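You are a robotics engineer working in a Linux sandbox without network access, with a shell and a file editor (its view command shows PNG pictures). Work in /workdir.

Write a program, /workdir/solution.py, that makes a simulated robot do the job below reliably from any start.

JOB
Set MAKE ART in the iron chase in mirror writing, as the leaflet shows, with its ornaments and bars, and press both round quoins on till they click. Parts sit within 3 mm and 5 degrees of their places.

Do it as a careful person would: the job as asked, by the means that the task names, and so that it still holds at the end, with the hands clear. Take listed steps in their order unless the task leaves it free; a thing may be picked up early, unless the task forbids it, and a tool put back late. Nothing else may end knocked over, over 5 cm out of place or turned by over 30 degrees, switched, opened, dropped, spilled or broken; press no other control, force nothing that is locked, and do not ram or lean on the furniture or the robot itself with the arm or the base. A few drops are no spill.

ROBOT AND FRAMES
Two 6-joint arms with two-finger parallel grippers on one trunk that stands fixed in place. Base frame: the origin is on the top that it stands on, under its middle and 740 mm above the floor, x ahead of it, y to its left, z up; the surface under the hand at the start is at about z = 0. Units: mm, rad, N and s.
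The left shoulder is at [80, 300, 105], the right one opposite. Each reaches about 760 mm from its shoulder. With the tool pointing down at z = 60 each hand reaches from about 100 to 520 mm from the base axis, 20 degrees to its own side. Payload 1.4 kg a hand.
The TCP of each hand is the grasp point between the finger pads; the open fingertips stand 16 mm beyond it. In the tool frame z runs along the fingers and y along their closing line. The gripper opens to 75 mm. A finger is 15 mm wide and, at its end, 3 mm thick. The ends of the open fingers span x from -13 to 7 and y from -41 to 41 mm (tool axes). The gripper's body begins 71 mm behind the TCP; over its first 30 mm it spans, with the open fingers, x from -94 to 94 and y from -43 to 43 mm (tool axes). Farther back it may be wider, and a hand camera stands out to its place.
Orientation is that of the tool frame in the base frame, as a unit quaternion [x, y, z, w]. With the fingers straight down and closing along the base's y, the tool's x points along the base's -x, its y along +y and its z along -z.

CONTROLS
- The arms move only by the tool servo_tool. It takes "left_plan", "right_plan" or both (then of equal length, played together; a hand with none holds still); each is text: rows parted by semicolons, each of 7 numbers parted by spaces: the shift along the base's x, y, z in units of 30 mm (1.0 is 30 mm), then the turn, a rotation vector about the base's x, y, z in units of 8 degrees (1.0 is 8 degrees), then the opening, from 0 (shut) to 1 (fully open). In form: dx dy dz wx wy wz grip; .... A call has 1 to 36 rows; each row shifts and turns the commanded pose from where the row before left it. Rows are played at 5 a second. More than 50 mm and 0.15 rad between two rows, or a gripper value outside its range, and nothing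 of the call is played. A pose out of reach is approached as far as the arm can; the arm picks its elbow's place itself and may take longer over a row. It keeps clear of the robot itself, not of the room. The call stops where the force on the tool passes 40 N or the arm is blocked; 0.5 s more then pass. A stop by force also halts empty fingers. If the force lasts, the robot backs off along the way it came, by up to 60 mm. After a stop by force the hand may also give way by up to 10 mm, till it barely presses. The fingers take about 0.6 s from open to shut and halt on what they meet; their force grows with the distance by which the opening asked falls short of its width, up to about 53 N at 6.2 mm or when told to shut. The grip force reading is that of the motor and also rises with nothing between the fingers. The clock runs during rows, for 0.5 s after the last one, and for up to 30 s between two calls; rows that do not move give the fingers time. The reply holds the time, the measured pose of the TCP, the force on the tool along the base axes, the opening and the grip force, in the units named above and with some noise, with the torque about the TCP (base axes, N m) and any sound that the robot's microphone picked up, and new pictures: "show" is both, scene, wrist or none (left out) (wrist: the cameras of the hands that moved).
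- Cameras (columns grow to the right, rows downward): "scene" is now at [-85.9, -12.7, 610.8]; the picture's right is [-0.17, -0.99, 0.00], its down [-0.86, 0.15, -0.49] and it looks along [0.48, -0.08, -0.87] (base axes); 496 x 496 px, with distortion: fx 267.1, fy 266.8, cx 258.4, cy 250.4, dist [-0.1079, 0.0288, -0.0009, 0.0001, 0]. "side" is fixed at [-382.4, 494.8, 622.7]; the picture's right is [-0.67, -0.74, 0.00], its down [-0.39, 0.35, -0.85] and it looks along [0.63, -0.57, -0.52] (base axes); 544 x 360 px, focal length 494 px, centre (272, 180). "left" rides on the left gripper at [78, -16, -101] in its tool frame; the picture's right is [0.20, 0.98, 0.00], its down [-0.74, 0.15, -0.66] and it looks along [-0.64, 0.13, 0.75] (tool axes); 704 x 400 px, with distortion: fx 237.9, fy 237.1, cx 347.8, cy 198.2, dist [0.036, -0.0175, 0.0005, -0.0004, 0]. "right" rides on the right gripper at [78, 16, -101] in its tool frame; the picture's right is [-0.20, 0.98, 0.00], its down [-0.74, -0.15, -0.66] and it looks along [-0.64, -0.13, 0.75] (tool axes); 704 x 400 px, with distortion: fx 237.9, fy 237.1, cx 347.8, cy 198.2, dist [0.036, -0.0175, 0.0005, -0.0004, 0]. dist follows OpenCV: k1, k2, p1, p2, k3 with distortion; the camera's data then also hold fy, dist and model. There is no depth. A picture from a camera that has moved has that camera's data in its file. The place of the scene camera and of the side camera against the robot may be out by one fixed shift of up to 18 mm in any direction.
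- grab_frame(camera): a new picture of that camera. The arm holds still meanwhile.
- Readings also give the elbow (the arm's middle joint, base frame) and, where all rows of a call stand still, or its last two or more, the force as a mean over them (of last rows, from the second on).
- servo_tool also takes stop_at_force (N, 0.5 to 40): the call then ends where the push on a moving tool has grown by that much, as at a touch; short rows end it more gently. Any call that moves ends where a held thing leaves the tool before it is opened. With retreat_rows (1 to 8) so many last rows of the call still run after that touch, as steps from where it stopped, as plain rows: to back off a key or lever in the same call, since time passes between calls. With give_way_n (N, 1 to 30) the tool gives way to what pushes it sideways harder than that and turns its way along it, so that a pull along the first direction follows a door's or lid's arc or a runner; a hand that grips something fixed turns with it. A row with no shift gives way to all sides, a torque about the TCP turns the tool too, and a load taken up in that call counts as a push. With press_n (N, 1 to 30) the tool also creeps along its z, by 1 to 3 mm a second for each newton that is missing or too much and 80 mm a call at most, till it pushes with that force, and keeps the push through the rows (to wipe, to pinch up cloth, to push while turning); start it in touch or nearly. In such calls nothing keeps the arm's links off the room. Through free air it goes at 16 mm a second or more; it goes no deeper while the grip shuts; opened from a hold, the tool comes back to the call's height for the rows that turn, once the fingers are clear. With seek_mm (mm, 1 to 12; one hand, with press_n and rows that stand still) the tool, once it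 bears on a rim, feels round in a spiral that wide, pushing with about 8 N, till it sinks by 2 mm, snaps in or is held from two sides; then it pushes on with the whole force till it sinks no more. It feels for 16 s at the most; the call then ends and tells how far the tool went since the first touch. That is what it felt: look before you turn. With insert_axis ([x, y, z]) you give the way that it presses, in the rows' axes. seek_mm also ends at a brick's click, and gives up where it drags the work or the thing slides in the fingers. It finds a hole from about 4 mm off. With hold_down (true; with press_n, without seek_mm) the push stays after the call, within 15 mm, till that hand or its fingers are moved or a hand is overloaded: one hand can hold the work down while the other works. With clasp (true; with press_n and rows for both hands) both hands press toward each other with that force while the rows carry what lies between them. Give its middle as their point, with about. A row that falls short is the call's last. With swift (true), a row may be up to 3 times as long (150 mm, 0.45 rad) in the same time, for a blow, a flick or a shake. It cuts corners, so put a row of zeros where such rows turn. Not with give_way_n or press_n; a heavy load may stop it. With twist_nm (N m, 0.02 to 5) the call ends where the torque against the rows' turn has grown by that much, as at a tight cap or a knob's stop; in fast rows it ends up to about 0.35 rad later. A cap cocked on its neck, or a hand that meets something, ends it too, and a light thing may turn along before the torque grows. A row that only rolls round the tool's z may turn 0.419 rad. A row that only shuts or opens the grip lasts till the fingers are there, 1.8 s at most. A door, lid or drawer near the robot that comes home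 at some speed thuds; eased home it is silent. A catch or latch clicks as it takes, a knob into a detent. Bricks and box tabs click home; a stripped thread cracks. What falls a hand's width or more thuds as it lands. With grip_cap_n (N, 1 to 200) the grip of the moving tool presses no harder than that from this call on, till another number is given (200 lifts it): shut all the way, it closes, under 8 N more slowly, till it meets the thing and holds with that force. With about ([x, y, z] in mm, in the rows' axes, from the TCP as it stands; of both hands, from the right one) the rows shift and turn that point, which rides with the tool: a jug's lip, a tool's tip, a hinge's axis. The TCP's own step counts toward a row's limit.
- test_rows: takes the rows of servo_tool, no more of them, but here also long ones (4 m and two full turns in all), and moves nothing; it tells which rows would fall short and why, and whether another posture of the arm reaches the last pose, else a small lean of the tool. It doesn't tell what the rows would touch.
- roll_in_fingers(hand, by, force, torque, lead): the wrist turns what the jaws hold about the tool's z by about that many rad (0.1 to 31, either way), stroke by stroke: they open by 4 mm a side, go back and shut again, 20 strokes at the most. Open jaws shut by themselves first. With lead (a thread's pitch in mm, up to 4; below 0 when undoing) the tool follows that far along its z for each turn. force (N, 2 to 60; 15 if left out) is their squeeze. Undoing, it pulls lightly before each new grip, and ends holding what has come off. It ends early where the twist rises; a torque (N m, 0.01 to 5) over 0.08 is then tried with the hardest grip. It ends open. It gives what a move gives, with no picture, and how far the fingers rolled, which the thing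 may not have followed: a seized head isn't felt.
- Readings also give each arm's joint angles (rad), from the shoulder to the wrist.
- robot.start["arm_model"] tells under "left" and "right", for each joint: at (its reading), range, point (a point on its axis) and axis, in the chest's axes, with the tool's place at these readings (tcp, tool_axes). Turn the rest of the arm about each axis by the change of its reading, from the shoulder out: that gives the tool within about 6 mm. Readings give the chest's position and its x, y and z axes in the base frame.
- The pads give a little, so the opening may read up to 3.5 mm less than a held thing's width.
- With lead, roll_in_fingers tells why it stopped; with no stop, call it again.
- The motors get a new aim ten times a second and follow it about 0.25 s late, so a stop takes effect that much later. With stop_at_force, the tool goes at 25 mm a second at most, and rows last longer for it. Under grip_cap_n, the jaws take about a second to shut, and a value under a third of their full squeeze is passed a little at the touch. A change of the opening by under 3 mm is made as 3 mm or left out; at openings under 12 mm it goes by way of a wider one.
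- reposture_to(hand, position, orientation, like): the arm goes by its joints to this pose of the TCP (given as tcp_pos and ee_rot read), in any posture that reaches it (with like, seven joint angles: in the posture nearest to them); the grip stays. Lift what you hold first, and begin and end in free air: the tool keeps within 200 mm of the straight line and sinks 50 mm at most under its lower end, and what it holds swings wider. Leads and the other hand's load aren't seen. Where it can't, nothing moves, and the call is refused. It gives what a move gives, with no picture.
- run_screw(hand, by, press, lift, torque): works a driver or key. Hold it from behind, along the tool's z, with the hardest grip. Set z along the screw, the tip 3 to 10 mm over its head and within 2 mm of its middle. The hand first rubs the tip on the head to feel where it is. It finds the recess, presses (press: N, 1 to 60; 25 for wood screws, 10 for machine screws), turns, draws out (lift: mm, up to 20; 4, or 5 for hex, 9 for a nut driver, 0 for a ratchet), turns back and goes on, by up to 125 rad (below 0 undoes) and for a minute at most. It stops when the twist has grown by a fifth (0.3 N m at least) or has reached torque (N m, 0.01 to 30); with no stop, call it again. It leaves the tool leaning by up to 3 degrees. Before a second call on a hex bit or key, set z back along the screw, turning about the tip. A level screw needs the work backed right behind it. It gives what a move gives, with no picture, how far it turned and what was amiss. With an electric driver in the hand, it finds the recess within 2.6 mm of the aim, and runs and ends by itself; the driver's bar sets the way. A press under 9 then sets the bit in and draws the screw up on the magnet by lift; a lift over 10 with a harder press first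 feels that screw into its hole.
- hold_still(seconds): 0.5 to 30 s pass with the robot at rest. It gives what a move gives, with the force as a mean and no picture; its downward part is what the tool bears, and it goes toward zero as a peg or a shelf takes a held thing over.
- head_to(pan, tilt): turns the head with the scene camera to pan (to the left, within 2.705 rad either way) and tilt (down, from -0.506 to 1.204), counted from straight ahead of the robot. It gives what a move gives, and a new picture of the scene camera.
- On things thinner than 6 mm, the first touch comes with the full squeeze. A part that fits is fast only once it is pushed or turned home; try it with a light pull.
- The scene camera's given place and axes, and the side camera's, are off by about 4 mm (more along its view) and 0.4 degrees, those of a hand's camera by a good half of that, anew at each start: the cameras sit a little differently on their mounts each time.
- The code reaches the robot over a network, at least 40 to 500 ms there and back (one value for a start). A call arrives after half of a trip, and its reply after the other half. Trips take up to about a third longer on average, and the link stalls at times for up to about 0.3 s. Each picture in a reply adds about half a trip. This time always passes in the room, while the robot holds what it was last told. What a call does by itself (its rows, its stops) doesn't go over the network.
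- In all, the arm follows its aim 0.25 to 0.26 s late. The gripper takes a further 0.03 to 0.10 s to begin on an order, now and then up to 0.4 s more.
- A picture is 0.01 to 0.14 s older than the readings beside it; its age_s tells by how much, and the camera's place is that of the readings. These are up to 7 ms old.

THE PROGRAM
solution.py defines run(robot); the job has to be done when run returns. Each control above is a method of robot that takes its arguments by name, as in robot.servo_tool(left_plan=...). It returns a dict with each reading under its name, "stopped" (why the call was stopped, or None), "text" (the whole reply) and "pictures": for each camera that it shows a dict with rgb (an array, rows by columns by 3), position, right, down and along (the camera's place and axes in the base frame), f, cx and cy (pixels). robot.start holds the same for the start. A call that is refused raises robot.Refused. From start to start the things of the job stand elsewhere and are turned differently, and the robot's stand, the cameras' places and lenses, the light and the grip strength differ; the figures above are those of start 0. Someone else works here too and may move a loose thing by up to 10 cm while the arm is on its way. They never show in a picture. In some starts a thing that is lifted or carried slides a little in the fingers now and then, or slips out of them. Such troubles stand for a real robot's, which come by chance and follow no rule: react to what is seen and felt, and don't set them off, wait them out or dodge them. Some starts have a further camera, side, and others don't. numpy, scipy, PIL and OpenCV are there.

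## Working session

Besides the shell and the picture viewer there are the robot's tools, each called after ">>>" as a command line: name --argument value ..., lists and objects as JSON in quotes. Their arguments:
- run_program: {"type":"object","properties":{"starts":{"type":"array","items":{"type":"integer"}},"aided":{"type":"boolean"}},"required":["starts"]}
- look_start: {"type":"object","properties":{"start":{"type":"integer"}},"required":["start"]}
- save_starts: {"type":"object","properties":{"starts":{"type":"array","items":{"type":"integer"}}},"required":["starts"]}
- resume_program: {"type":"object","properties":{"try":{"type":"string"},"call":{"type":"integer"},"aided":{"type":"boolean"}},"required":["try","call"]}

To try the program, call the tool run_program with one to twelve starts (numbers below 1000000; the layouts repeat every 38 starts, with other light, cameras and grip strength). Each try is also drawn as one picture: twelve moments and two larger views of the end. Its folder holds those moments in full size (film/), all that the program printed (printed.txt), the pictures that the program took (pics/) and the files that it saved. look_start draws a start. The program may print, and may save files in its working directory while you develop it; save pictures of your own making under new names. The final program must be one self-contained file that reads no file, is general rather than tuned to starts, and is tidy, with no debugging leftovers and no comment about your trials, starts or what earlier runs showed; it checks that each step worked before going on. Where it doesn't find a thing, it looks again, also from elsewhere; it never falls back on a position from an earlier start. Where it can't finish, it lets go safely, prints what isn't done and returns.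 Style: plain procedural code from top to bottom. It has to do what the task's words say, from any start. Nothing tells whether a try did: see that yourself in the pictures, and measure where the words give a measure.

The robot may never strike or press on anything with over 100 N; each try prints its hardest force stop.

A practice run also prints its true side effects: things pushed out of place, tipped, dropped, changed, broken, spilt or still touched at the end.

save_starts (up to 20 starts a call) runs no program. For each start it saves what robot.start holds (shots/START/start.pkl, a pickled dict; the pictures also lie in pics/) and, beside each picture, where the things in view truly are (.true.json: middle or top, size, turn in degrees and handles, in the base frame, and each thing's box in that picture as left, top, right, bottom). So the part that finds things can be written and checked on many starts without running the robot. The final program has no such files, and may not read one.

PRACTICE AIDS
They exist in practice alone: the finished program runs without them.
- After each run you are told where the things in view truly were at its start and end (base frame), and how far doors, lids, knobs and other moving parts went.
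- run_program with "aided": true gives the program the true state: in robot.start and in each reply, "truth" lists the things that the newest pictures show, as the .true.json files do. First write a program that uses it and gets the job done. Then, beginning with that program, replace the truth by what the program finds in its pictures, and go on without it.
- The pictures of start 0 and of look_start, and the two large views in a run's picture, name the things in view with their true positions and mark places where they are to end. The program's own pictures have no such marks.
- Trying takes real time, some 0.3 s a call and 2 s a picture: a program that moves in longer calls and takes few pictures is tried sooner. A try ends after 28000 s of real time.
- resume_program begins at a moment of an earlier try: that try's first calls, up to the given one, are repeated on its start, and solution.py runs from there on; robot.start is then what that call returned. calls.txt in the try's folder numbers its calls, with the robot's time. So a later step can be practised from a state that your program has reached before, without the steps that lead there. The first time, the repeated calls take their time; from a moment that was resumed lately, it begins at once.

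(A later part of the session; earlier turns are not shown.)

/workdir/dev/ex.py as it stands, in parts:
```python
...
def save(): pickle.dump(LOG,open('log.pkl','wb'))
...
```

>>> run_program --starts '[4086,4124,4162,4081,4082,4083,4084,4085,4087,4088,4089,4090]'

```text
start 4086: the program ran to its end; ended at 1777 s after 1154 calls; force stops 0; side effects: none; picture: runs/075_start4086/film.png
truly, at the start (base frame, mm): iron chase middle [220.0, -63.0, 8.0], turned -133.0 degrees; letter m block middle [440.0, 357.0, 12.0], turned -72.0 degrees; letter a block middle [481.0, 116.0, 12.0], turned -179.0 degrees; letter k block middle [231.0, 214.0, 12.0], turned 62.0 degrees; letter e block middle [111.0, 77.0, 12.0], turned 45.0 degrees; diamond ornament block middle [471.0, 243.0, 12.0], turned -173.0 degrees; letter a block middle [620.0, 66.0, 12.0], turned -98.0 degrees; letter r block middle [380.0, 21.0, 12.0], turned 4.0 degrees; letter t block middle [314.0, 276.0, 12.0], turned -14.0 degrees; tree ornament block middle [372.0, 159.0, 12.0], turned 172.0 degrees; long spacing bar middle [214.0, -247.0, 7.0], turned 42.0 degrees; long spacing bar middle [-59.0, -205.0, 7.0], turned -160.0 degrees; side bar middle [313.0, -147.0, 7.0], turned 48.0 degrees; round quoin middle [122.0, -381.0, 10.0], turned 131.0 degrees; round quoin middle [77.0, -144.0, 10.0], turned 8.0 degrees; leaflet middle [432.0, -238.0, 133.0], turned -138.0 degrees
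truly, at the end (base frame, mm): iron chase middle [220.0, -63.0, 8.0], turned -133.0 degrees; letter m block middle [208.0, -146.0, 17.0], turned -133.0 degrees; letter a block middle [234.0, -119.0, 17.0], turned -133.0 degrees; letter k block middle [257.0, -95.0, 17.0], turned -133.0 degrees; letter e block middle [277.0, -72.0, 17.0], turned -133.0 degrees; diamond ornament block middle [160.0, -115.0, 17.0], turned 47.0 degrees; letter a block middle [179.0, -96.0, 17.0], turned -133.0 degrees; letter r block middle [201.0, -72.0, 17.0], turned -133.0 degrees; letter t block middle [223.0, -49.0, 17.0], turned -133.0 degrees; tree ornament block middle [240.0, -31.0, 17.0], turned -133.0 degrees; long spacing bar middle [180.0, -53.0, 12.0], turned 47.0 degrees; long spacing bar middle [221.0, -92.0, 12.0], turned -133.0 degrees; side bar middle [268.0, -33.0, 12.0], turned -44.0 degrees; round quoin middle [164.0, -39.0, 15.0], turned 116.0 degrees; round quoin middle [281.0, -17.0, 15.0], turned -142.0 degrees; leaflet middle [432.0, -238.0, 133.0], turned -138.0 degrees
The form is set and both quoins have clicked.

start 4124: the simulator could not run this start; take another

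start 4162: the program ran to its end; ended at 2070 s after 1333 calls; force stops 0; side effects: none; picture: runs/075_start4162/film.png
truly, at the start (base frame, mm): iron chase middle [220.0, -63.0, 8.0], turned -133.0 degrees; letter m block middle [440.0, 357.0, 12.0], turned -72.0 degrees; letter a block middle [481.0, 116.0, 12.0], turned -179.0 degrees; letter k block middle [231.0, 214.0, 12.0], turned 62.0 degrees; letter e block middle [111.0, 77.0, 12.0], turned 45.0 degrees; diamond ornament block middle [471.0, 243.0, 12.0], turned -173.0 degrees; letter a block middle [620.0, 66.0, 12.0], turned -98.0 degrees; letter r block middle [380.0, 21.0, 12.0], turned 4.0 degrees; letter t block middle [314.0, 276.0, 12.0], turned -14.0 degrees; tree ornament block middle [372.0, 159.0, 12.0], turned 172.0 degrees; long spacing bar middle [214.0, -247.0, 7.0], turned 42.0 degrees; long spacing bar middle [-59.0, -205.0, 7.0], turned -160.0 degrees; side bar middle [313.0, -147.0, 7.0], turned 48.0 degrees; round quoin middle [122.0, -381.0, 10.0], turned 131.0 degrees; round quoin middle [77.0, -144.0, 10.0], turned 8.0 degrees; leaflet middle [432.0, -239.0, 133.0], turned -138.0 degrees
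truly, at the end (base frame, mm): iron chase middle [220.0, -63.0, 8.0], turned -133.0 degrees; letter m block middle [208.0, -146.0, 17.0], turned -133.0 degrees; letter a block middle [234.0, -119.0, 17.0], turned -133.0 degrees; letter k block middle [257.0, -95.0, 17.0], turned -133.0 degrees; letter e block middle [277.0, -72.0, 17.0], turned -133.0 degrees; diamond ornament block middle [160.0, -115.0, 17.0], turned 47.0 degrees; letter a block middle [179.0, -96.0, 17.0], turned -133.0 degrees; letter r block middle [201.0, -72.0, 17.0], turned -133.0 degrees; letter t block middle [222.0, -49.0, 17.0], turned -133.0 degrees; tree ornament block middle [239.0, -31.0, 17.0], turned -133.0 degrees; long spacing bar middle [180.0, -54.0, 12.0], turned 47.0 degrees; long spacing bar middle [221.0, -92.0, 12.0], turned -133.0 degrees; side bar middle [268.0, -33.0, 12.0], turned -44.0 degrees; round quoin middle [164.0, -39.0, 15.0], turned 49.0 degrees; round quoin middle [281.0, -17.0, 15.0], turned 68.0 degrees; leaflet middle [432.0, -239.0, 133.0], turned -138.0 degrees
Trying again: lost sight of the E
The form is set and both quoins have clicked.

start 4081: the program ran to its end; ended at 1340 s after 725 calls; force stops 0; side effects: none; picture: runs/075_start4081/film.png
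truly, at the start (base frame, mm): iron chase middle [423.0, -299.0, 8.0], turned -86.0 degrees; letter m block middle [272.0, -284.0, 12.0], turned -144.0 degrees; letter a block middle [288.0, 10.0, 12.0], turned 151.0 degrees; letter k block middle [114.0, -115.0, 12.0], turned -171.0 degrees; letter e block middle [431.0, -121.0, 12.0], turned -7.0 degrees; diamond ornament block middle [41.0, -157.0, 12.0], turned -38.0 degrees; letter a block middle [202.0, 20.0, 12.0], turned -76.0 degrees; letter r block middle [245.0, -155.0, 12.0], turned -165.0 degrees; letter t block middle [473.0, -53.0, 12.0], turned 147.0 degrees; tree ornament block middle [557.0, -91.0, 12.0], turned -126.0 degrees; long spacing bar middle [224.0, -576.0, 7.0], turned -107.0 degrees; long spacing bar middle [438.0, -578.0, 7.0], turned 107.0 degrees; side bar middle [315.0, -463.0, 7.0], turned -175.0 degrees; round quoin middle [358.0, -572.0, 10.0], turned 141.0 degrees; round quoin middle [183.0, -446.0, 10.0], turned 134.0 degrees; ink tin middle [699.0, 220.0, 28.0], turned 0.0 degrees
truly, at the end (base frame, mm): iron chase middle [423.0, -299.0, 8.0], turned -86.0 degrees; letter m block middle [477.0, -364.0, 17.0], turned -86.0 degrees; letter a block middle [474.0, -327.0, 17.0], turned -86.0 degrees; letter k block middle [472.0, -293.0, 17.0], turned -86.0 degrees; letter e block middle [469.0, -263.0, 17.0], turned -86.0 degrees; diamond ornament block middle [422.0, -378.0, 17.0], turned 94.0 degrees; letter a block middle [420.0, -352.0, 17.0], turned -86.0 degrees; letter r block middle [417.0, -319.0, 17.0], turned -86.0 degrees; letter t block middle [415.0, -288.0, 17.0], turned -86.0 degrees; tree ornament block middle [413.0, -263.0, 17.0], turned -86.0 degrees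; long spacing bar middle [445.0, -318.0, 12.0], turned -86.0 degrees; long spacing bar middle [389.0, -322.0, 12.0], turned 95.0 degrees; side bar middle [433.0, -244.0, 12.0], turned -176.0 degrees; round quoin middle [368.0, -324.0, 15.0], turned -77.0 degrees; round quoin middle [431.0, -223.0, 15.0], turned -172.0 degrees; leaflet middle [655.0, -346.0, 133.0], turned -88.0 degrees
Trying again: lost sight of the long bar
The form is set and both quoins have clicked.

start 4082: the program ran to its end; ended at 1409 s after 754 calls; force stops 0; side effects: none; picture: runs/075_start4082/film.png
truly, at the start (base frame, mm): iron chase middle [356.0, -5.0, 8.0], turned 5.0 degrees; letter m block middle [160.0, -47.0, 12.0], turned 50.0 degrees; letter a block middle [347.0, 273.0, 12.0], turned 98.0 degrees; letter k block middle [221.0, 124.0, 12.0], turned -171.0 degrees; letter e block middle [502.0, 155.0, 12.0], turned 87.0 degrees; diamond ornament block middle [441.0, 314.0, 12.0], turned 175.0 degrees; letter a block middle [471.0, 252.0, 12.0], turned -161.0 degrees; letter r block middle [151.0, -124.0, 12.0], turned 79.0 degrees; letter t block middle [406.0, 179.0, 12.0], turned 172.0 degrees; tree ornament block middle [184.0, 61.0, 12.0], turned 175.0 degrees; long spacing bar middle [237.0, -295.0, 7.0], turned -83.0 degrees; long spacing bar middle [461.0, -234.0, 7.0], turned -162.0 degrees; side bar middle [496.0, -398.0, 7.0], turned 121.0 degrees; round quoin middle [322.0, -172.0, 10.0], turned -77.0 degrees; round quoin middle [484.0, -145.0, 10.0], turned 7.0 degrees; ink tin middle [699.0, 320.0, 28.0], turned 0.0 degrees
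truly, at the end (base frame, mm): iron chase middle [356.0, -5.0, 8.0], turned 5.0 degrees; letter m block middle [420.0, 50.0, 17.0], turned 5.0 degrees; letter a block middle [383.0, 46.0, 17.0], turned 5.0 degrees; letter k block middle [350.0, 43.0, 17.0], turned 5.0 degrees; letter e block middle [319.0, 40.0, 17.0], turned 5.0 degrees; diamond ornament block middle [435.0, -5.0, 17.0], turned -175.0 degrees; letter a block middle [408.0, -8.0, 17.0], turned 5.0 degrees; letter r block middle [376.0, -11.0, 17.0], turned 5.0 degrees; letter t block middle [345.0, -13.0, 17.0], turned 5.0 degrees; tree ornament block middle [320.0, -16.0, 17.0], turned 5.0 degrees; long spacing bar middle [374.0, 17.0, 12.0], turned -175.0 degrees; long spacing bar middle [380.0, -38.0, 12.0], turned -175.0 degrees; side bar middle [300.0, 4.0, 12.0], turned -86.0 degrees; round quoin middle [279.0, 2.0, 15.0], turned 7.0 degrees; round quoin middle [381.0, -60.0, 15.0], turned 75.0 degrees
The form is set and both quoins have clicked.

start 4083: the program ran to its end; ended at 1449 s after 821 calls; force stops 0; side effects: none; picture: runs/075_start4083/film.png
truly, at the start (base frame, mm): iron chase middle [365.0, -277.0, 8.0], turned 100.0 degrees; letter m block middle [123.0, -112.0, 12.0], turned -177.0 degrees; letter a block middle [474.0, -78.0, 12.0], turned -113.0 degrees; letter k block middle [335.0, -534.0, 12.0], turned 163.0 degrees; letter e block middle [305.0, -71.0, 12.0], turned 157.0 degrees; diamond ornament block middle [202.0, -308.0, 12.0], turned 16.0 degrees; letter a block middle [172.0, -43.0, 12.0], turned 0.0 degrees; letter r block middle [145.0, -417.0, 12.0], turned -169.0 degrees; letter t block middle [299.0, 57.0, 12.0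], turned -133.0 degrees; tree ornament block middle [216.0, 47.0, 12.0], turned -86.0 degrees; long spacing bar middle [226.0, -473.0, 7.0], turned -57.0 degrees; long spacing bar middle [385.0, -711.0, 7.0], turned 5.0 degrees; side bar middle [432.0, -594.0, 7.0], turned -151.0 degrees; round quoin middle [345.0, -475.0, 10.0], turned 59.0 degrees; round quoin middle [505.0, -472.0, 10.0], turned -97.0 degrees; ink tin middle [699.0, 220.0, 28.0], turned 0.0 degrees
truly, at the end (base frame, mm): iron chase middle [365.0, -277.0, 8.0], turned 100.0 degrees; letter m block middle [304.0, -218.0, 17.0], turned 100.0 degrees; letter a block middle [362.0, -224.0, 17.0], turned 100.0 degrees; letter k block middle [317.0, -287.0, 17.0], turned 100.0 degrees; letter e block middle [322.0, -317.0, 17.0], turned 100.0 degrees; diamond ornament block middle [358.0, -198.0, 17.0], turned 100.0 degrees; letter a block middle [311.0, -254.0, 17.0], turned 100.0 degrees; letter r block middle [368.0, -257.0, 17.0], turned 100.0 degrees; letter t block middle [374.0, -287.0, 17.0], turned 100.0 degrees; tree ornament block middle [378.0, -312.0, 17.0], turned 100.0 degrees; long spacing bar middle [396.0, -251.0, 12.0], turned -80.0 degrees; long spacing bar middle [340.0, -260.0, 12.0], turned -80.0 degrees; side bar middle [359.0, -333.0, 12.0], turned -170.0 degrees; round quoin middle [364.0, -354.0, 15.0], turned -81.0 degrees; round quoin middle [417.0, -247.0, 15.0], turned -79.0 degrees; leaflet middle [651.0, -355.0, 133.0], turned -90.0 degrees
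Trying again: lost sight of the long bar
The form is set and both quoins have clicked.

start 4084: the program ran to its end; ended at 1308 s after 762 calls; force stops 0; side effects: none; picture: runs/075_start4084/film.png
truly, at the start (base frame, mm): iron chase middle [349.0, -40.0, 8.0], turned -90.0 degrees; letter m block middle [249.0, 193.0, 12.0], turned -111.0 degrees; letter a block middle [301.0, 291.0, 12.0], turned -100.0 degrees; letter k block middle [99.0, 7.0, 12.0], turned -178.0 degrees; letter e block middle [200.0, -29.0, 12.0], turned -53.0 degrees; diamond ornament block middle [447.0, 315.0, 12.0], turned 152.0 degrees; letter a block middle [234.0, 336.0, 12.0], turned 106.0 degrees; letter r block middle [371.0, 245.0, 12.0], turned 44.0 degrees; letter t block middle [498.0, 200.0, 12.0], turned -178.0 degrees; tree ornament block middle [393.0, 128.0, 12.0], turned -25.0 degrees; long spacing bar middle [221.0, -194.0, 7.0], turned -82.0 degrees; long spacing bar middle [313.0, -255.0, 7.0], turned 67.0 degrees; side bar middle [422.0, -310.0, 7.0], turned -42.0 degrees; round quoin middle [481.0, 25.0, 10.0], turned -76.0 degrees; round quoin middle [442.0, -392.0, 10.0], turned -94.0 degrees; ink tin middle [699.0, 320.0, 28.0], turned 0.0 degrees
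truly, at the end (base frame, mm): iron chase middle [349.0, -40.0, 8.0], turned -90.0 degrees; letter m block middle [398.0, -109.0, 17.0], turned -90.0 degrees; letter a block middle [398.0, -72.0, 17.0], turned -90.0 degrees; letter k block middle [398.0, -38.0, 17.0], turned -90.0 degrees; letter e block middle [398.0, -8.0, 17.0], turned -90.0 degrees; diamond ornament block middle [342.0, -119.0, 17.0], turned 90.0 degrees; letter a block middle [342.0, -92.0, 17.0], turned -90.0 degrees; letter r block middle [342.0, -59.0, 17.0], turned -90.0 degrees; letter t block middle [342.0, -28.0, 17.0], turned -90.0 degrees; tree ornament block middle [342.0, -3.0, 17.0], turned -90.0 degrees; long spacing bar middle [370.0, -61.0, 12.0], turned -90.0 degrees; long spacing bar middle [314.0, -61.0, 12.0], turned 90.0 degrees; side bar middle [364.0, 14.0, 12.0], turned 0.0 degrees; round quoin middle [292.0, -60.0, 15.0], turned -41.0 degrees; round quoin middle [363.0, 35.0, 15.0], turned -64.0 degrees
The form is set and both quoins have clicked.

start 4085: the program ran to its end; ended at 1528 s after 780 calls; force stops 0; side effects: none; picture: runs/075_start4085/film.png
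truly, at the start (base frame, mm): iron chase middle [352.0, -188.0, 8.0], turned -54.0 degrees; letter m block middle [193.0, -27.0, 12.0], turned 3.0 degrees; letter a block middle [76.0, -108.0, 12.0], turned 81.0 degrees; letter k block middle [275.0, 77.0, 12.0], turned -82.0 degrees; letter e block middle [492.0, -15.0, 12.0], turned 27.0 degrees; diamond ornament block middle [117.0, -58.0, 12.0], turned -140.0 degrees; letter a block middle [146.0, 156.0, 12.0], turned 99.0 degrees; letter r block middle [309.0, -2.0, 12.0], turned -50.0 degrees; letter t block middle [411.0, 15.0, 12.0], turned 32.0 degrees; tree ornament block middle [445.0, 179.0, 12.0], turned 149.0 degrees; long spacing bar middle [450.0, -446.0, 7.0], turned -6.0 degrees; long spacing bar middle [615.0, -409.0, 7.0], turned 152.0 degrees; side bar middle [532.0, -170.0, 7.0], turned 142.0 degrees; round quoin middle [640.0, -262.0, 10.0], turned 63.0 degrees; round quoin middle [563.0, -304.0, 10.0], turned -70.0 degrees; ink tin middle [409.0, 367.0, 28.0], turned 45.0 degrees
truly, at the end (base frame, mm): iron chase middle [352.0, -188.0, 8.0], turned -54.0 degrees; letter m block middle [432.0, -215.0, 17.0], turned -54.0 degrees; letter a block middle [411.0, -185.0, 17.0], turned -54.0 degrees; letter k block middle [391.0, -158.0, 17.0], turned -54.0 degrees; letter e block middle [373.0, -133.0, 17.0], turned -54.0 degrees; diamond ornament block middle [393.0, -256.0, 17.0], turned 126.0 degrees; letter a block middle [377.0, -234.0, 17.0], turned -54.0 degrees; letter r block middle [358.0, -208.0, 17.0], turned -54.0 degrees; letter t block middle [340.0, -182.0, 17.0], turned -54.0 degrees; tree ornament block middle [325.0, -162.0, 17.0], turned -54.0 degrees; long spacing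 bar middle [381.0, -192.0, 12.0], turned -54.0 degrees; long spacing bar middle [336.0, -225.0, 12.0], turned 126.0 degrees; side bar middle [331.0, -136.0, 12.0], turned -144.0 degrees; round quoin middle [318.0, -238.0, 15.0], turned 113.0 degrees; round quoin middle [320.0, -118.0, 15.0], turned -89.0 degrees; ink tin middle [268.0, 508.0, 28.0], turned 45.0 degrees
The form is set and both quoins have clicked.

start 4087: the program ran to its end; ended at 1643 s after 1152 calls; force stops 0; side effects: none; picture: runs/075_start4087/film.png
truly, at the start (base frame, mm): iron chase middle [274.0, 246.0, 8.0], turned -91.0 degrees; letter m block middle [245.0, 413.0, 12.0], turned -114.0 degrees; letter a block middle [427.0, 467.0, 12.0], turned -44.0 degrees; letter k block middle [255.0, 486.0, 12.0], turned 36.0 degrees; letter e block middle [146.0, 373.0, 12.0], turned 65.0 degrees; diamond ornament block middle [394.0, 602.0, 12.0], turned 126.0 degrees; letter a block middle [330.0, 572.0, 12.0], turned 130.0 degrees; letter r block middle [359.0, 451.0, 12.0], turned 141.0 degrees; letter t block middle [205.0, 561.0, 12.0], turned -177.0 degrees; tree ornament block middle [32.0, 466.0, 12.0], turned -116.0 degrees; long spacing bar middle [196.0, 30.0, 7.0], turned -78.0 degrees; long spacing bar middle [417.0, 103.0, 7.0], turned 121.0 degrees; side bar middle [313.0, -36.0, 7.0], turned -176.0 degrees; round quoin middle [420.0, 294.0, 10.0], turned -130.0 degrees; round quoin middle [366.0, -100.0, 10.0], turned -146.0 degrees
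truly, at the end (base frame, mm): iron chase middle [274.0, 246.0, 8.0], turned -91.0 degrees; letter m block middle [321.0, 176.0, 17.0], turned -91.0 degrees; letter a block middle [266.0, 194.0, 17.0], turned -91.0 degrees; letter k block middle [323.0, 247.0, 17.0], turned -91.0 degrees; letter e block middle [324.0, 277.0, 17.0], turned -91.0 degrees; diamond ornament block middle [265.0, 167.0, 17.0], turned 89.0 degrees; letter a block middle [322.0, 213.0, 17.0], turned -91.0 degrees; letter r block middle [267.0, 227.0, 17.0], turned -91.0 degrees; letter t block middle [267.0, 258.0, 17.0], turned -91.0 degrees; tree ornament block middle [268.0, 283.0, 17.0], turned -91.0 degrees; long spacing bar middle [294.0, 225.0, 12.0], turned 89.0 degrees; long spacing bar middle [239.0, 227.0, 12.0], turned 89.0 degrees; side bar middle [290.0, 301.0, 12.0], turned 178.0 degrees; round quoin middle [290.0, 321.0, 15.0], turned -148.0 degrees; round quoin middle [217.0, 227.0, 15.0], turned -103.0 degrees; leaflet middle [589.0, 253.0, 133.0], turned -88.0 degrees
Trying again: the quoin slipped out of the fingers
The form is set and both quoins have clicked.

start 4088: the program ran to its end; ended at 1518 s after 916 calls; force stops 0; side effects: none; picture: runs/075_start4088/film.png
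truly, at the start (base frame, mm): iron chase middle [310.0, -39.0, 8.0], turned -100.0 degrees; letter m block middle [382.0, 131.0, 12.0], turned 169.0 degrees; letter a block middle [141.0, 129.0, 12.0], turned 44.0 degrees; letter k block middle [448.0, -11.0, 12.0], turned -5.0 degrees; letter e block middle [124.0, 14.0, 12.0], turned 116.0 degrees; diamond ornament block middle [349.0, 250.0, 12.0], turned -101.0 degrees; letter a block middle [600.0, 177.0, 12.0], turned 147.0 degrees; letter r block middle [306.0, 397.0, 12.0], turned -128.0 degrees; letter t block middle [453.0, 71.0, 12.0], turned -97.0 degrees; tree ornament block middle [471.0, 368.0, 12.0], turned -160.0 degrees; long spacing bar middle [204.0, -186.0, 7.0], turned 1.0 degrees; long spacing bar middle [375.0, -227.0, 7.0], turned -180.0 degrees; side bar middle [332.0, -371.0, 7.0], turned 154.0 degrees; round quoin middle [490.0, -72.0, 10.0], turned -19.0 degrees; round quoin middle [501.0, -165.0, 10.0], turned 3.0 degrees; ink tin middle [699.0, 320.0, 28.0], turned 0.0 degrees
truly, at the end (base frame, mm): iron chase middle [240.0, -3.0, 8.0], turned -100.0 degrees; letter m block middle [276.0, -79.0, 17.0], turned -100.0 degrees; letter a block middle [283.0, -42.0, 17.0], turned -100.0 degrees; letter k block middle [288.0, -9.0, 17.0], turned -100.0 degrees; letter e block middle [293.0, 21.0, 17.0], turned -100.0 degrees; diamond ornament block middle [219.0, -80.0, 17.0], turned 80.0 degrees; letter a block middle [224.0, -53.0, 17.0], turned -100.0 degrees; letter r block middle [229.0, -21.0, 17.0], turned -100.0 degrees; letter t block middle [234.0, 10.0, 17.0], turned -100.0 degrees; tree ornament block middle [239.0, 35.0, 17.0], turned -100.0 degrees; long spacing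 bar middle [257.0, -27.0, 12.0], turned 80.0 degrees; long spacing bar middle [201.0, -17.0, 12.0], turned -100.0 degrees; side bar middle [263.0, 48.0, 12.0], turned 170.0 degrees; round quoin middle [180.0, -13.0, 15.0], turned -64.0 degrees; round quoin middle [266.0, 69.0, 15.0], turned 50.0 degrees
Trying again: the fingers met something beside the E
The form is set and both quoins have clicked.

start 4089: the program ran to its end; ended at 1633 s after 858 calls; force stops 0; side effects: none; picture: runs/075_start4089/film.png
truly, at the start (base frame, mm): iron chase middle [329.0, -153.0, 8.0], turned -87.0 degrees; letter m block middle [257.0, 10.0, 12.0], turned -38.0 degrees; letter a block middle [493.0, 42.0, 12.0], turned 39.0 degrees; letter k block middle [155.0, -23.0, 12.0], turned -27.0 degrees; letter e block middle [385.0, 27.0, 12.0], turned 121.0 degrees; diamond ornament block middle [267.0, 98.0, 12.0], turned 138.0 degrees; letter a block middle [305.0, 183.0, 12.0], turned -95.0 degrees; letter r block middle [105.0, 94.0, 12.0], turned 151.0 degrees; letter t block middle [437.0, 267.0, 12.0], turned -81.0 degrees; tree ornament block middle [453.0, 116.0, 12.0], turned 58.0 degrees; long spacing bar middle [175.0, -368.0, 7.0], turned -73.0 degrees; long spacing bar middle [416.0, -466.0, 7.0], turned 28.0 degrees; side bar middle [361.0, -333.0, 7.0], turned -29.0 degrees; round quoin middle [201.0, -184.0, 10.0], turned -94.0 degrees; round quoin middle [497.0, -134.0, 10.0], turned -10.0 degrees; leaflet middle [641.0, -242.0, 133.0], turned -94.0 degrees
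truly, at the end (base frame, mm): iron chase middle [329.0, -153.0, 8.0], turned -87.0 degrees; letter m block middle [381.0, -220.0, 17.0], turned -87.0 degrees; letter a block middle [325.0, -206.0, 17.0], turned -87.0 degrees; letter k block middle [378.0, -149.0, 17.0], turned -87.0 degrees; letter e block middle [377.0, -119.0, 17.0], turned -87.0 degrees; diamond ornament block middle [326.0, -233.0, 17.0], turned -87.0 degrees; letter a block middle [380.0, -183.0, 17.0], turned -87.0 degrees; letter r block middle [323.0, -173.0, 17.0], turned -87.0 degrees; letter t block middle [322.0, -142.0, 17.0], turned -87.0 degrees; tree ornament block middle [320.0, -117.0, 17.0], turned -87.0 degrees; long spacing bar middle [295.0, -175.0, 12.0], turned 93.0 degrees; long spacing bar middle [351.0, -173.0, 12.0], turned 93.0 degrees; side bar middle [341.0, -98.0, 12.0], turned 2.0 degrees; round quoin middle [340.0, -77.0, 15.0], turned -145.0 degrees; round quoin middle [274.0, -176.0, 15.0], turned 80.0 degrees; leaflet middle [641.0, -242.0, 133.0], turned -94.0 degrees
Trying again: lost sight of the M
The form is set and both quoins have clicked.

start 4090: the program ran to its end; ended at 1604 s after 921 calls; force stops 0; side effects: none; picture: runs/075_start4090/film.png
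truly, at the start (base frame, mm): iron chase middle [295.0, -111.0, 8.0], turned -99.0 degrees; letter m block middle [472.0, 214.0, 12.0], turned -161.0 degrees; letter a block middle [466.0, -81.0, 12.0], turned 2.0 degrees; letter k block middle [108.0, 140.0, 12.0], turned -1.0 degrees; letter e block middle [386.0, 55.0, 12.0], turned 110.0 degrees; diamond ornament block middle [206.0, 235.0, 12.0], turned -113.0 degrees; letter a block middle [223.0, 134.0, 12.0], turned -118.0 degrees; letter r block middle [471.0, 133.0, 12.0], turned 105.0 degrees; letter t block middle [95.0, -140.0, 12.0], turned 137.0 degrees; tree ornament block middle [272.0, 45.0, 12.0], turned 94.0 degrees; long spacing bar middle [170.0, -311.0, 7.0], turned -106.0 degrees; long spacing bar middle [457.0, -269.0, 7.0], turned -81.0 degrees; side bar middle [333.0, -418.0, 7.0], turned 29.0 degrees; round quoin middle [455.0, -459.0, 10.0], turned 113.0 degrees; round quoin middle [294.0, -323.0, 10.0], turned 75.0 degrees; ink tin middle [684.0, 320.0, 28.0], turned 0.0 degrees
truly, at the end (base frame, mm): iron chase middle [295.0, -111.0, 8.0], turned -99.0 degrees; letter m block middle [332.0, -187.0, 17.0], turned -99.0 degrees; letter a block middle [280.0, -161.0, 17.0], turned -99.0 degrees; letter k block middle [344.0, -117.0, 17.0], turned -99.0 degrees; letter e block middle [349.0, -87.0, 17.0], turned -99.0 degrees; diamond ornament block middle [276.0, -188.0, 17.0], turned 81.0 degrees; letter a block middle [338.0, -150.0, 17.0], turned -99.0 degrees; letter r block middle [285.0, -129.0, 17.0], turned -99.0 degrees; letter t block middle [290.0, -98.0, 17.0], turned -99.0 degrees; tree ornament block middle [294.0, -74.0, 17.0], turned -99.0 degrees; long spacing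 bar middle [257.0, -125.0, 12.0], turned -99.0 degrees; long spacing bar middle [312.0, -135.0, 12.0], turned -99.0 degrees; side bar middle [318.0, -59.0, 12.0], turned -10.0 degrees; round quoin middle [236.0, -122.0, 15.0], turned 115.0 degrees; round quoin middle [321.0, -39.0, 15.0], turned 170.0 degrees
The form is set and both quoins have clicked.
```

```bash
cd /workdir && cmp solution.py keep/solution_075.py && echo same && wc -l solution.py && ls runs | tail -20 && cat dev/meas.py
```

```text
same
2418 solution.py
072_start4074
072_start4075
072_start4076
072_start4078
072_start4079
072_start4080
072_start4086
073_start4086
074_start4086
075_start4081
075_start4082
075_start4083
075_start4084
075_start4085
075_start4086
075_start4087
075_start4088
075_start4089
075_start4090
075_start4162
import numpy as np, itertools, sys
P={'m':[(68.5,48.8,0)],'a':[(31.5,48.8,0),(51.5,-7.2,0)],'k':[(-2,48.8,0)],'e':[(-32.5,48.8,0)],'d':[(78.5,-7.2,0)],'r':[(18.5,-7.2,0)],'t':[(-12.5,-7.2,0)],'tree':[(-37.5,-7.2,0)],'l':[(20.5,20.8,0),(20.5,-35.2,0)],'s':[(-54.5,14.8,90)],'q':[(-75.5,14.2,0),(20.5,-56.8,0)]}
ORDER='m a k e d a r t tree l l s q q'.split()
for row in open(sys.argv[1]):
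    if not row.strip(): continue
    name,rest=row.split(':'); v=np.array(rest.replace(';',' ').split(),float).reshape(15,3)
    c=v[0]; a=np.radians(c[2]); R=np.array([[np.cos(a),np.sin(a)],[-np.sin(a),np.cos(a)]])
    wd=wa=0; used=set()
    for k,p in zip(ORDER,v[1:]):
        l=R@(p[:2]-c[:2]); d,i=min((np.hypot(*(l-t[:2])),i) for i,t in enumerate(np.array(P[k])))
        assert (k,i) not in used; used.add((k,i))
        per=180 if k in 'd l s'.split() else 360
        an=0 if k=='q' else abs((p[2]-c[2]-P[k][i][2]+per/2)%per-per/2)
        wd=max(wd,d); wa=max(wa,an)
    print(name,'worst %.1f mm %.0f deg'%(wd,wa))
```

```bash
cd /workdir && ls runs/075_start4088 runs/075_start4088/film && tail -30 runs/075_start4088/printed.txt && tail -5 runs/075_start4088/calls.txt; ls runs/075_start4087
```

```text
runs/075_start4088:
calls.txt
film
film.png
pics
printed.txt
solution.py

runs/075_start4088/film:
00_0s.png
01_48s.png
02_95s.png
03_140s.png
04_216s.png
05_335s.png
06_551s.png
07_684s.png
08_844s.png
09_1044s.png
10_1293s.png
11_1518s.png
Trying again: the fingers met something beside the E
The form is set and both quoins have clicked.
912 1510.6 s servo_tool
913 1511.6 s servo_tool
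914 1512.8 s test_rows
915 1513.1 s test_rows
916 1518.0 s servo_tool
calls.txt
film
film.png
pics
printed.txt
solution.py
```

View /workdir/runs/075_start4088/film.png

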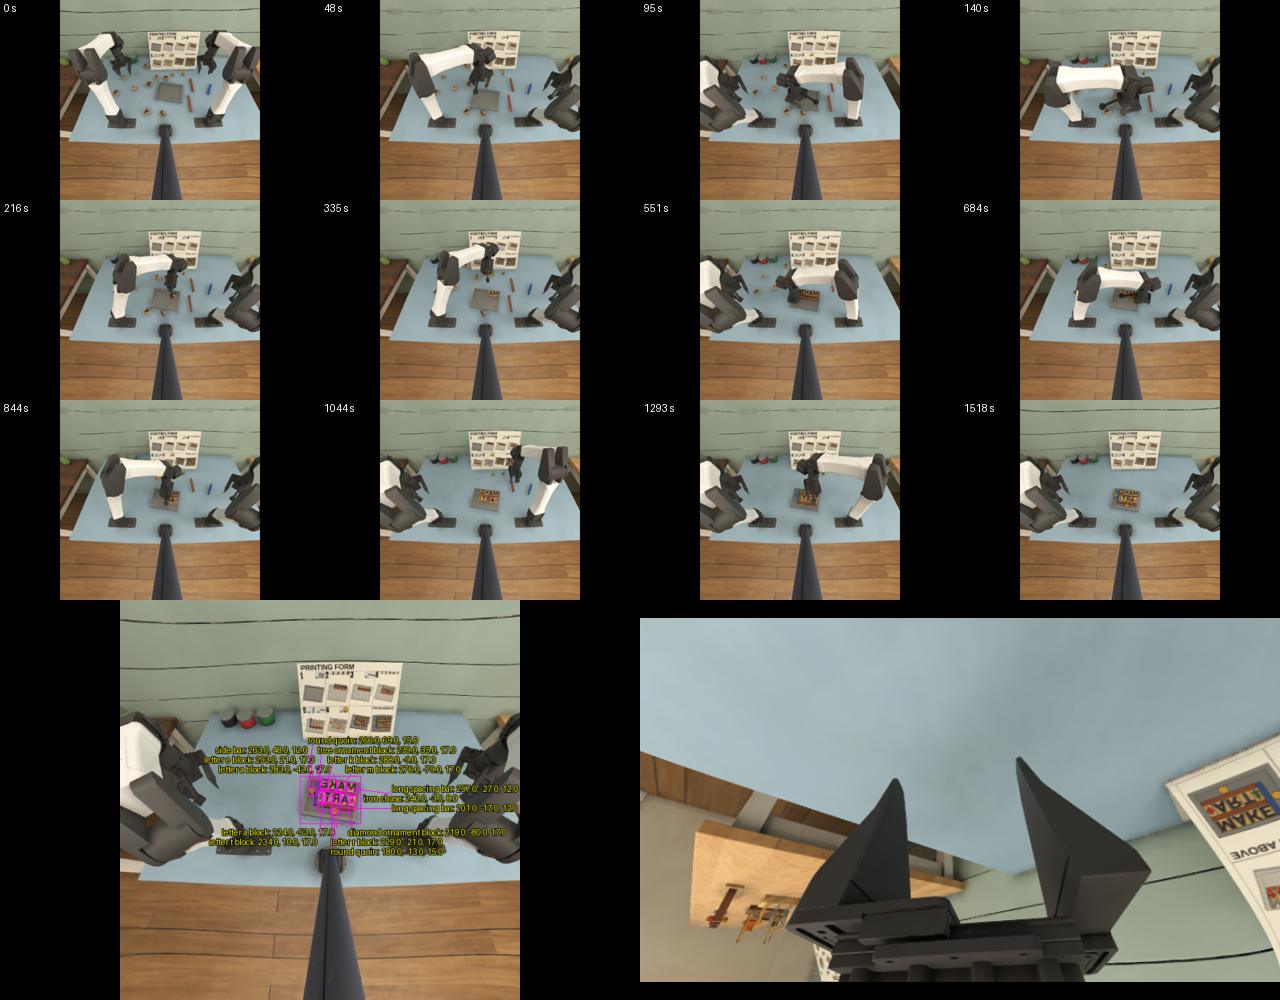

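```bash
cd /workdir && ls -ld --time-style=full-iso runs/07[1-5]_* | awk '{print $6,$7,$9}' | tail -40; python3 - <<'E'
from PIL import Image
import glob
fs=sorted(glob.glob('runs/075_start4088/film/*.png'))[:6]
ims=[Image.open(f).convert('RGB') for f in fs]
print([i.size for i in ims])
w,h=ims[0].size
out=Image.new('RGB',(3*500,2*400))
for k,i in enumerate(ims):
    out.paste(i.crop((int(.22*w),int(.25*h),int(.82*w),int(.73*h))).resize((500,400),Image.LANCZOS),(k%3*500,k//3*400))
out.save('/tmp/c4088.png')
ds=sorted(glob.glob('runs/075_start*'))
for n in range(0,len(ds),2):
    out=Image.new('RGB',(1500,1200))
    for k,d in enumerate(ds[n:n+2]):
        im=Image.open(d+'/film.png').convert('RGB')
        out.paste(im.crop((120,720,520,880)).resize((1500,600),Image.LANCZOS),(0,600*k))
    out.save('/tmp/lab%d.png'%(n//2)); print(n//2,ds[n:n+2])
E
ls runs/075_start4088/pics | head -20; ls runs/075_start4088/pics | grep -c true
```

```text
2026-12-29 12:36:37.178960921 runs/071_start4055
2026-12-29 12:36:35.802960863 runs/071_start4060
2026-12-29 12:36:35.790960862 runs/071_start4062
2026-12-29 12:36:35.786960862 runs/071_start4063
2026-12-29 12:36:35.798960862 runs/071_start4064
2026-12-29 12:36:35.790960862 runs/071_start4065
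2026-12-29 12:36:35.794960862 runs/071_start4066
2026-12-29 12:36:35.794960862 runs/071_start4067
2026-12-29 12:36:35.806960863 runs/071_start4070
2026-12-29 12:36:35.798960862 runs/071_start4077
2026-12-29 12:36:35.802960863 runs/071_start4098
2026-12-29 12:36:37.162960920 runs/072_start4068
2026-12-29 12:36:37.162960920 runs/072_start4069
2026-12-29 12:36:37.166960920 runs/072_start4071
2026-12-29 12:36:37.174960920 runs/072_start4072
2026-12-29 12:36:37.170960920 runs/072_start4073
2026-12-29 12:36:37.170960920 runs/072_start4074
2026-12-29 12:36:37.166960920 runs/072_start4075
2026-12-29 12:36:37.174960920 runs/072_start4076
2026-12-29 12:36:37.174960920 runs/072_start4078
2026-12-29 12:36:37.162960920 runs/072_start4079
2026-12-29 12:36:37.178960921 runs/072_start4080
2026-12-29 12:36:37.794960947 runs/072_start4086
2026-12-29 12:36:37.798960947 runs/073_start4086
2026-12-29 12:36:37.798960947 runs/074_start4086
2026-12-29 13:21:04.795073436 runs/075_start4081
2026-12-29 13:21:46.895075212 runs/075_start4082
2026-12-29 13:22:37.787077358 runs/075_start4083
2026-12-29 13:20:28.919071923 runs/075_start4084
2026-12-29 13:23:52.039080490 runs/075_start4085
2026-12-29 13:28:00.679090978 runs/075_start4086
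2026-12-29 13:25:52.911085588 runs/075_start4087
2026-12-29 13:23:53.183080539 runs/075_start4088
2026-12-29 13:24:50.747082966 runs/075_start4089
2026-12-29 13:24:23.691081825 runs/075_start4090
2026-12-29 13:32:26.275102180 runs/075_start4162
[(640, 400), (640, 400), (640, 400), (640, 400), (640, 400), (640, 400)]
0 ['runs/075_start4081', 'runs/075_start4082']
1 ['runs/075_start4083', 'runs/075_start4084']
2 ['runs/075_start4085', 'runs/075_start4086']
3 ['runs/075_start4087', 'runs/075_start4088']
4 ['runs/075_start4089', 'runs/075_start4090']
5 ['runs/075_start4162']
000_left.json
000_left.png
000_right.json
000_right.png
000_scene.json
000_scene.png
000_side.json
000_side.png
006_left.json
006_left.png
012_right.json
012_right.png
013_scene.json
013_scene.png
021_left.json
021_left.png
024_left.json
024_left.png
027_left.json
027_left.png
0
```

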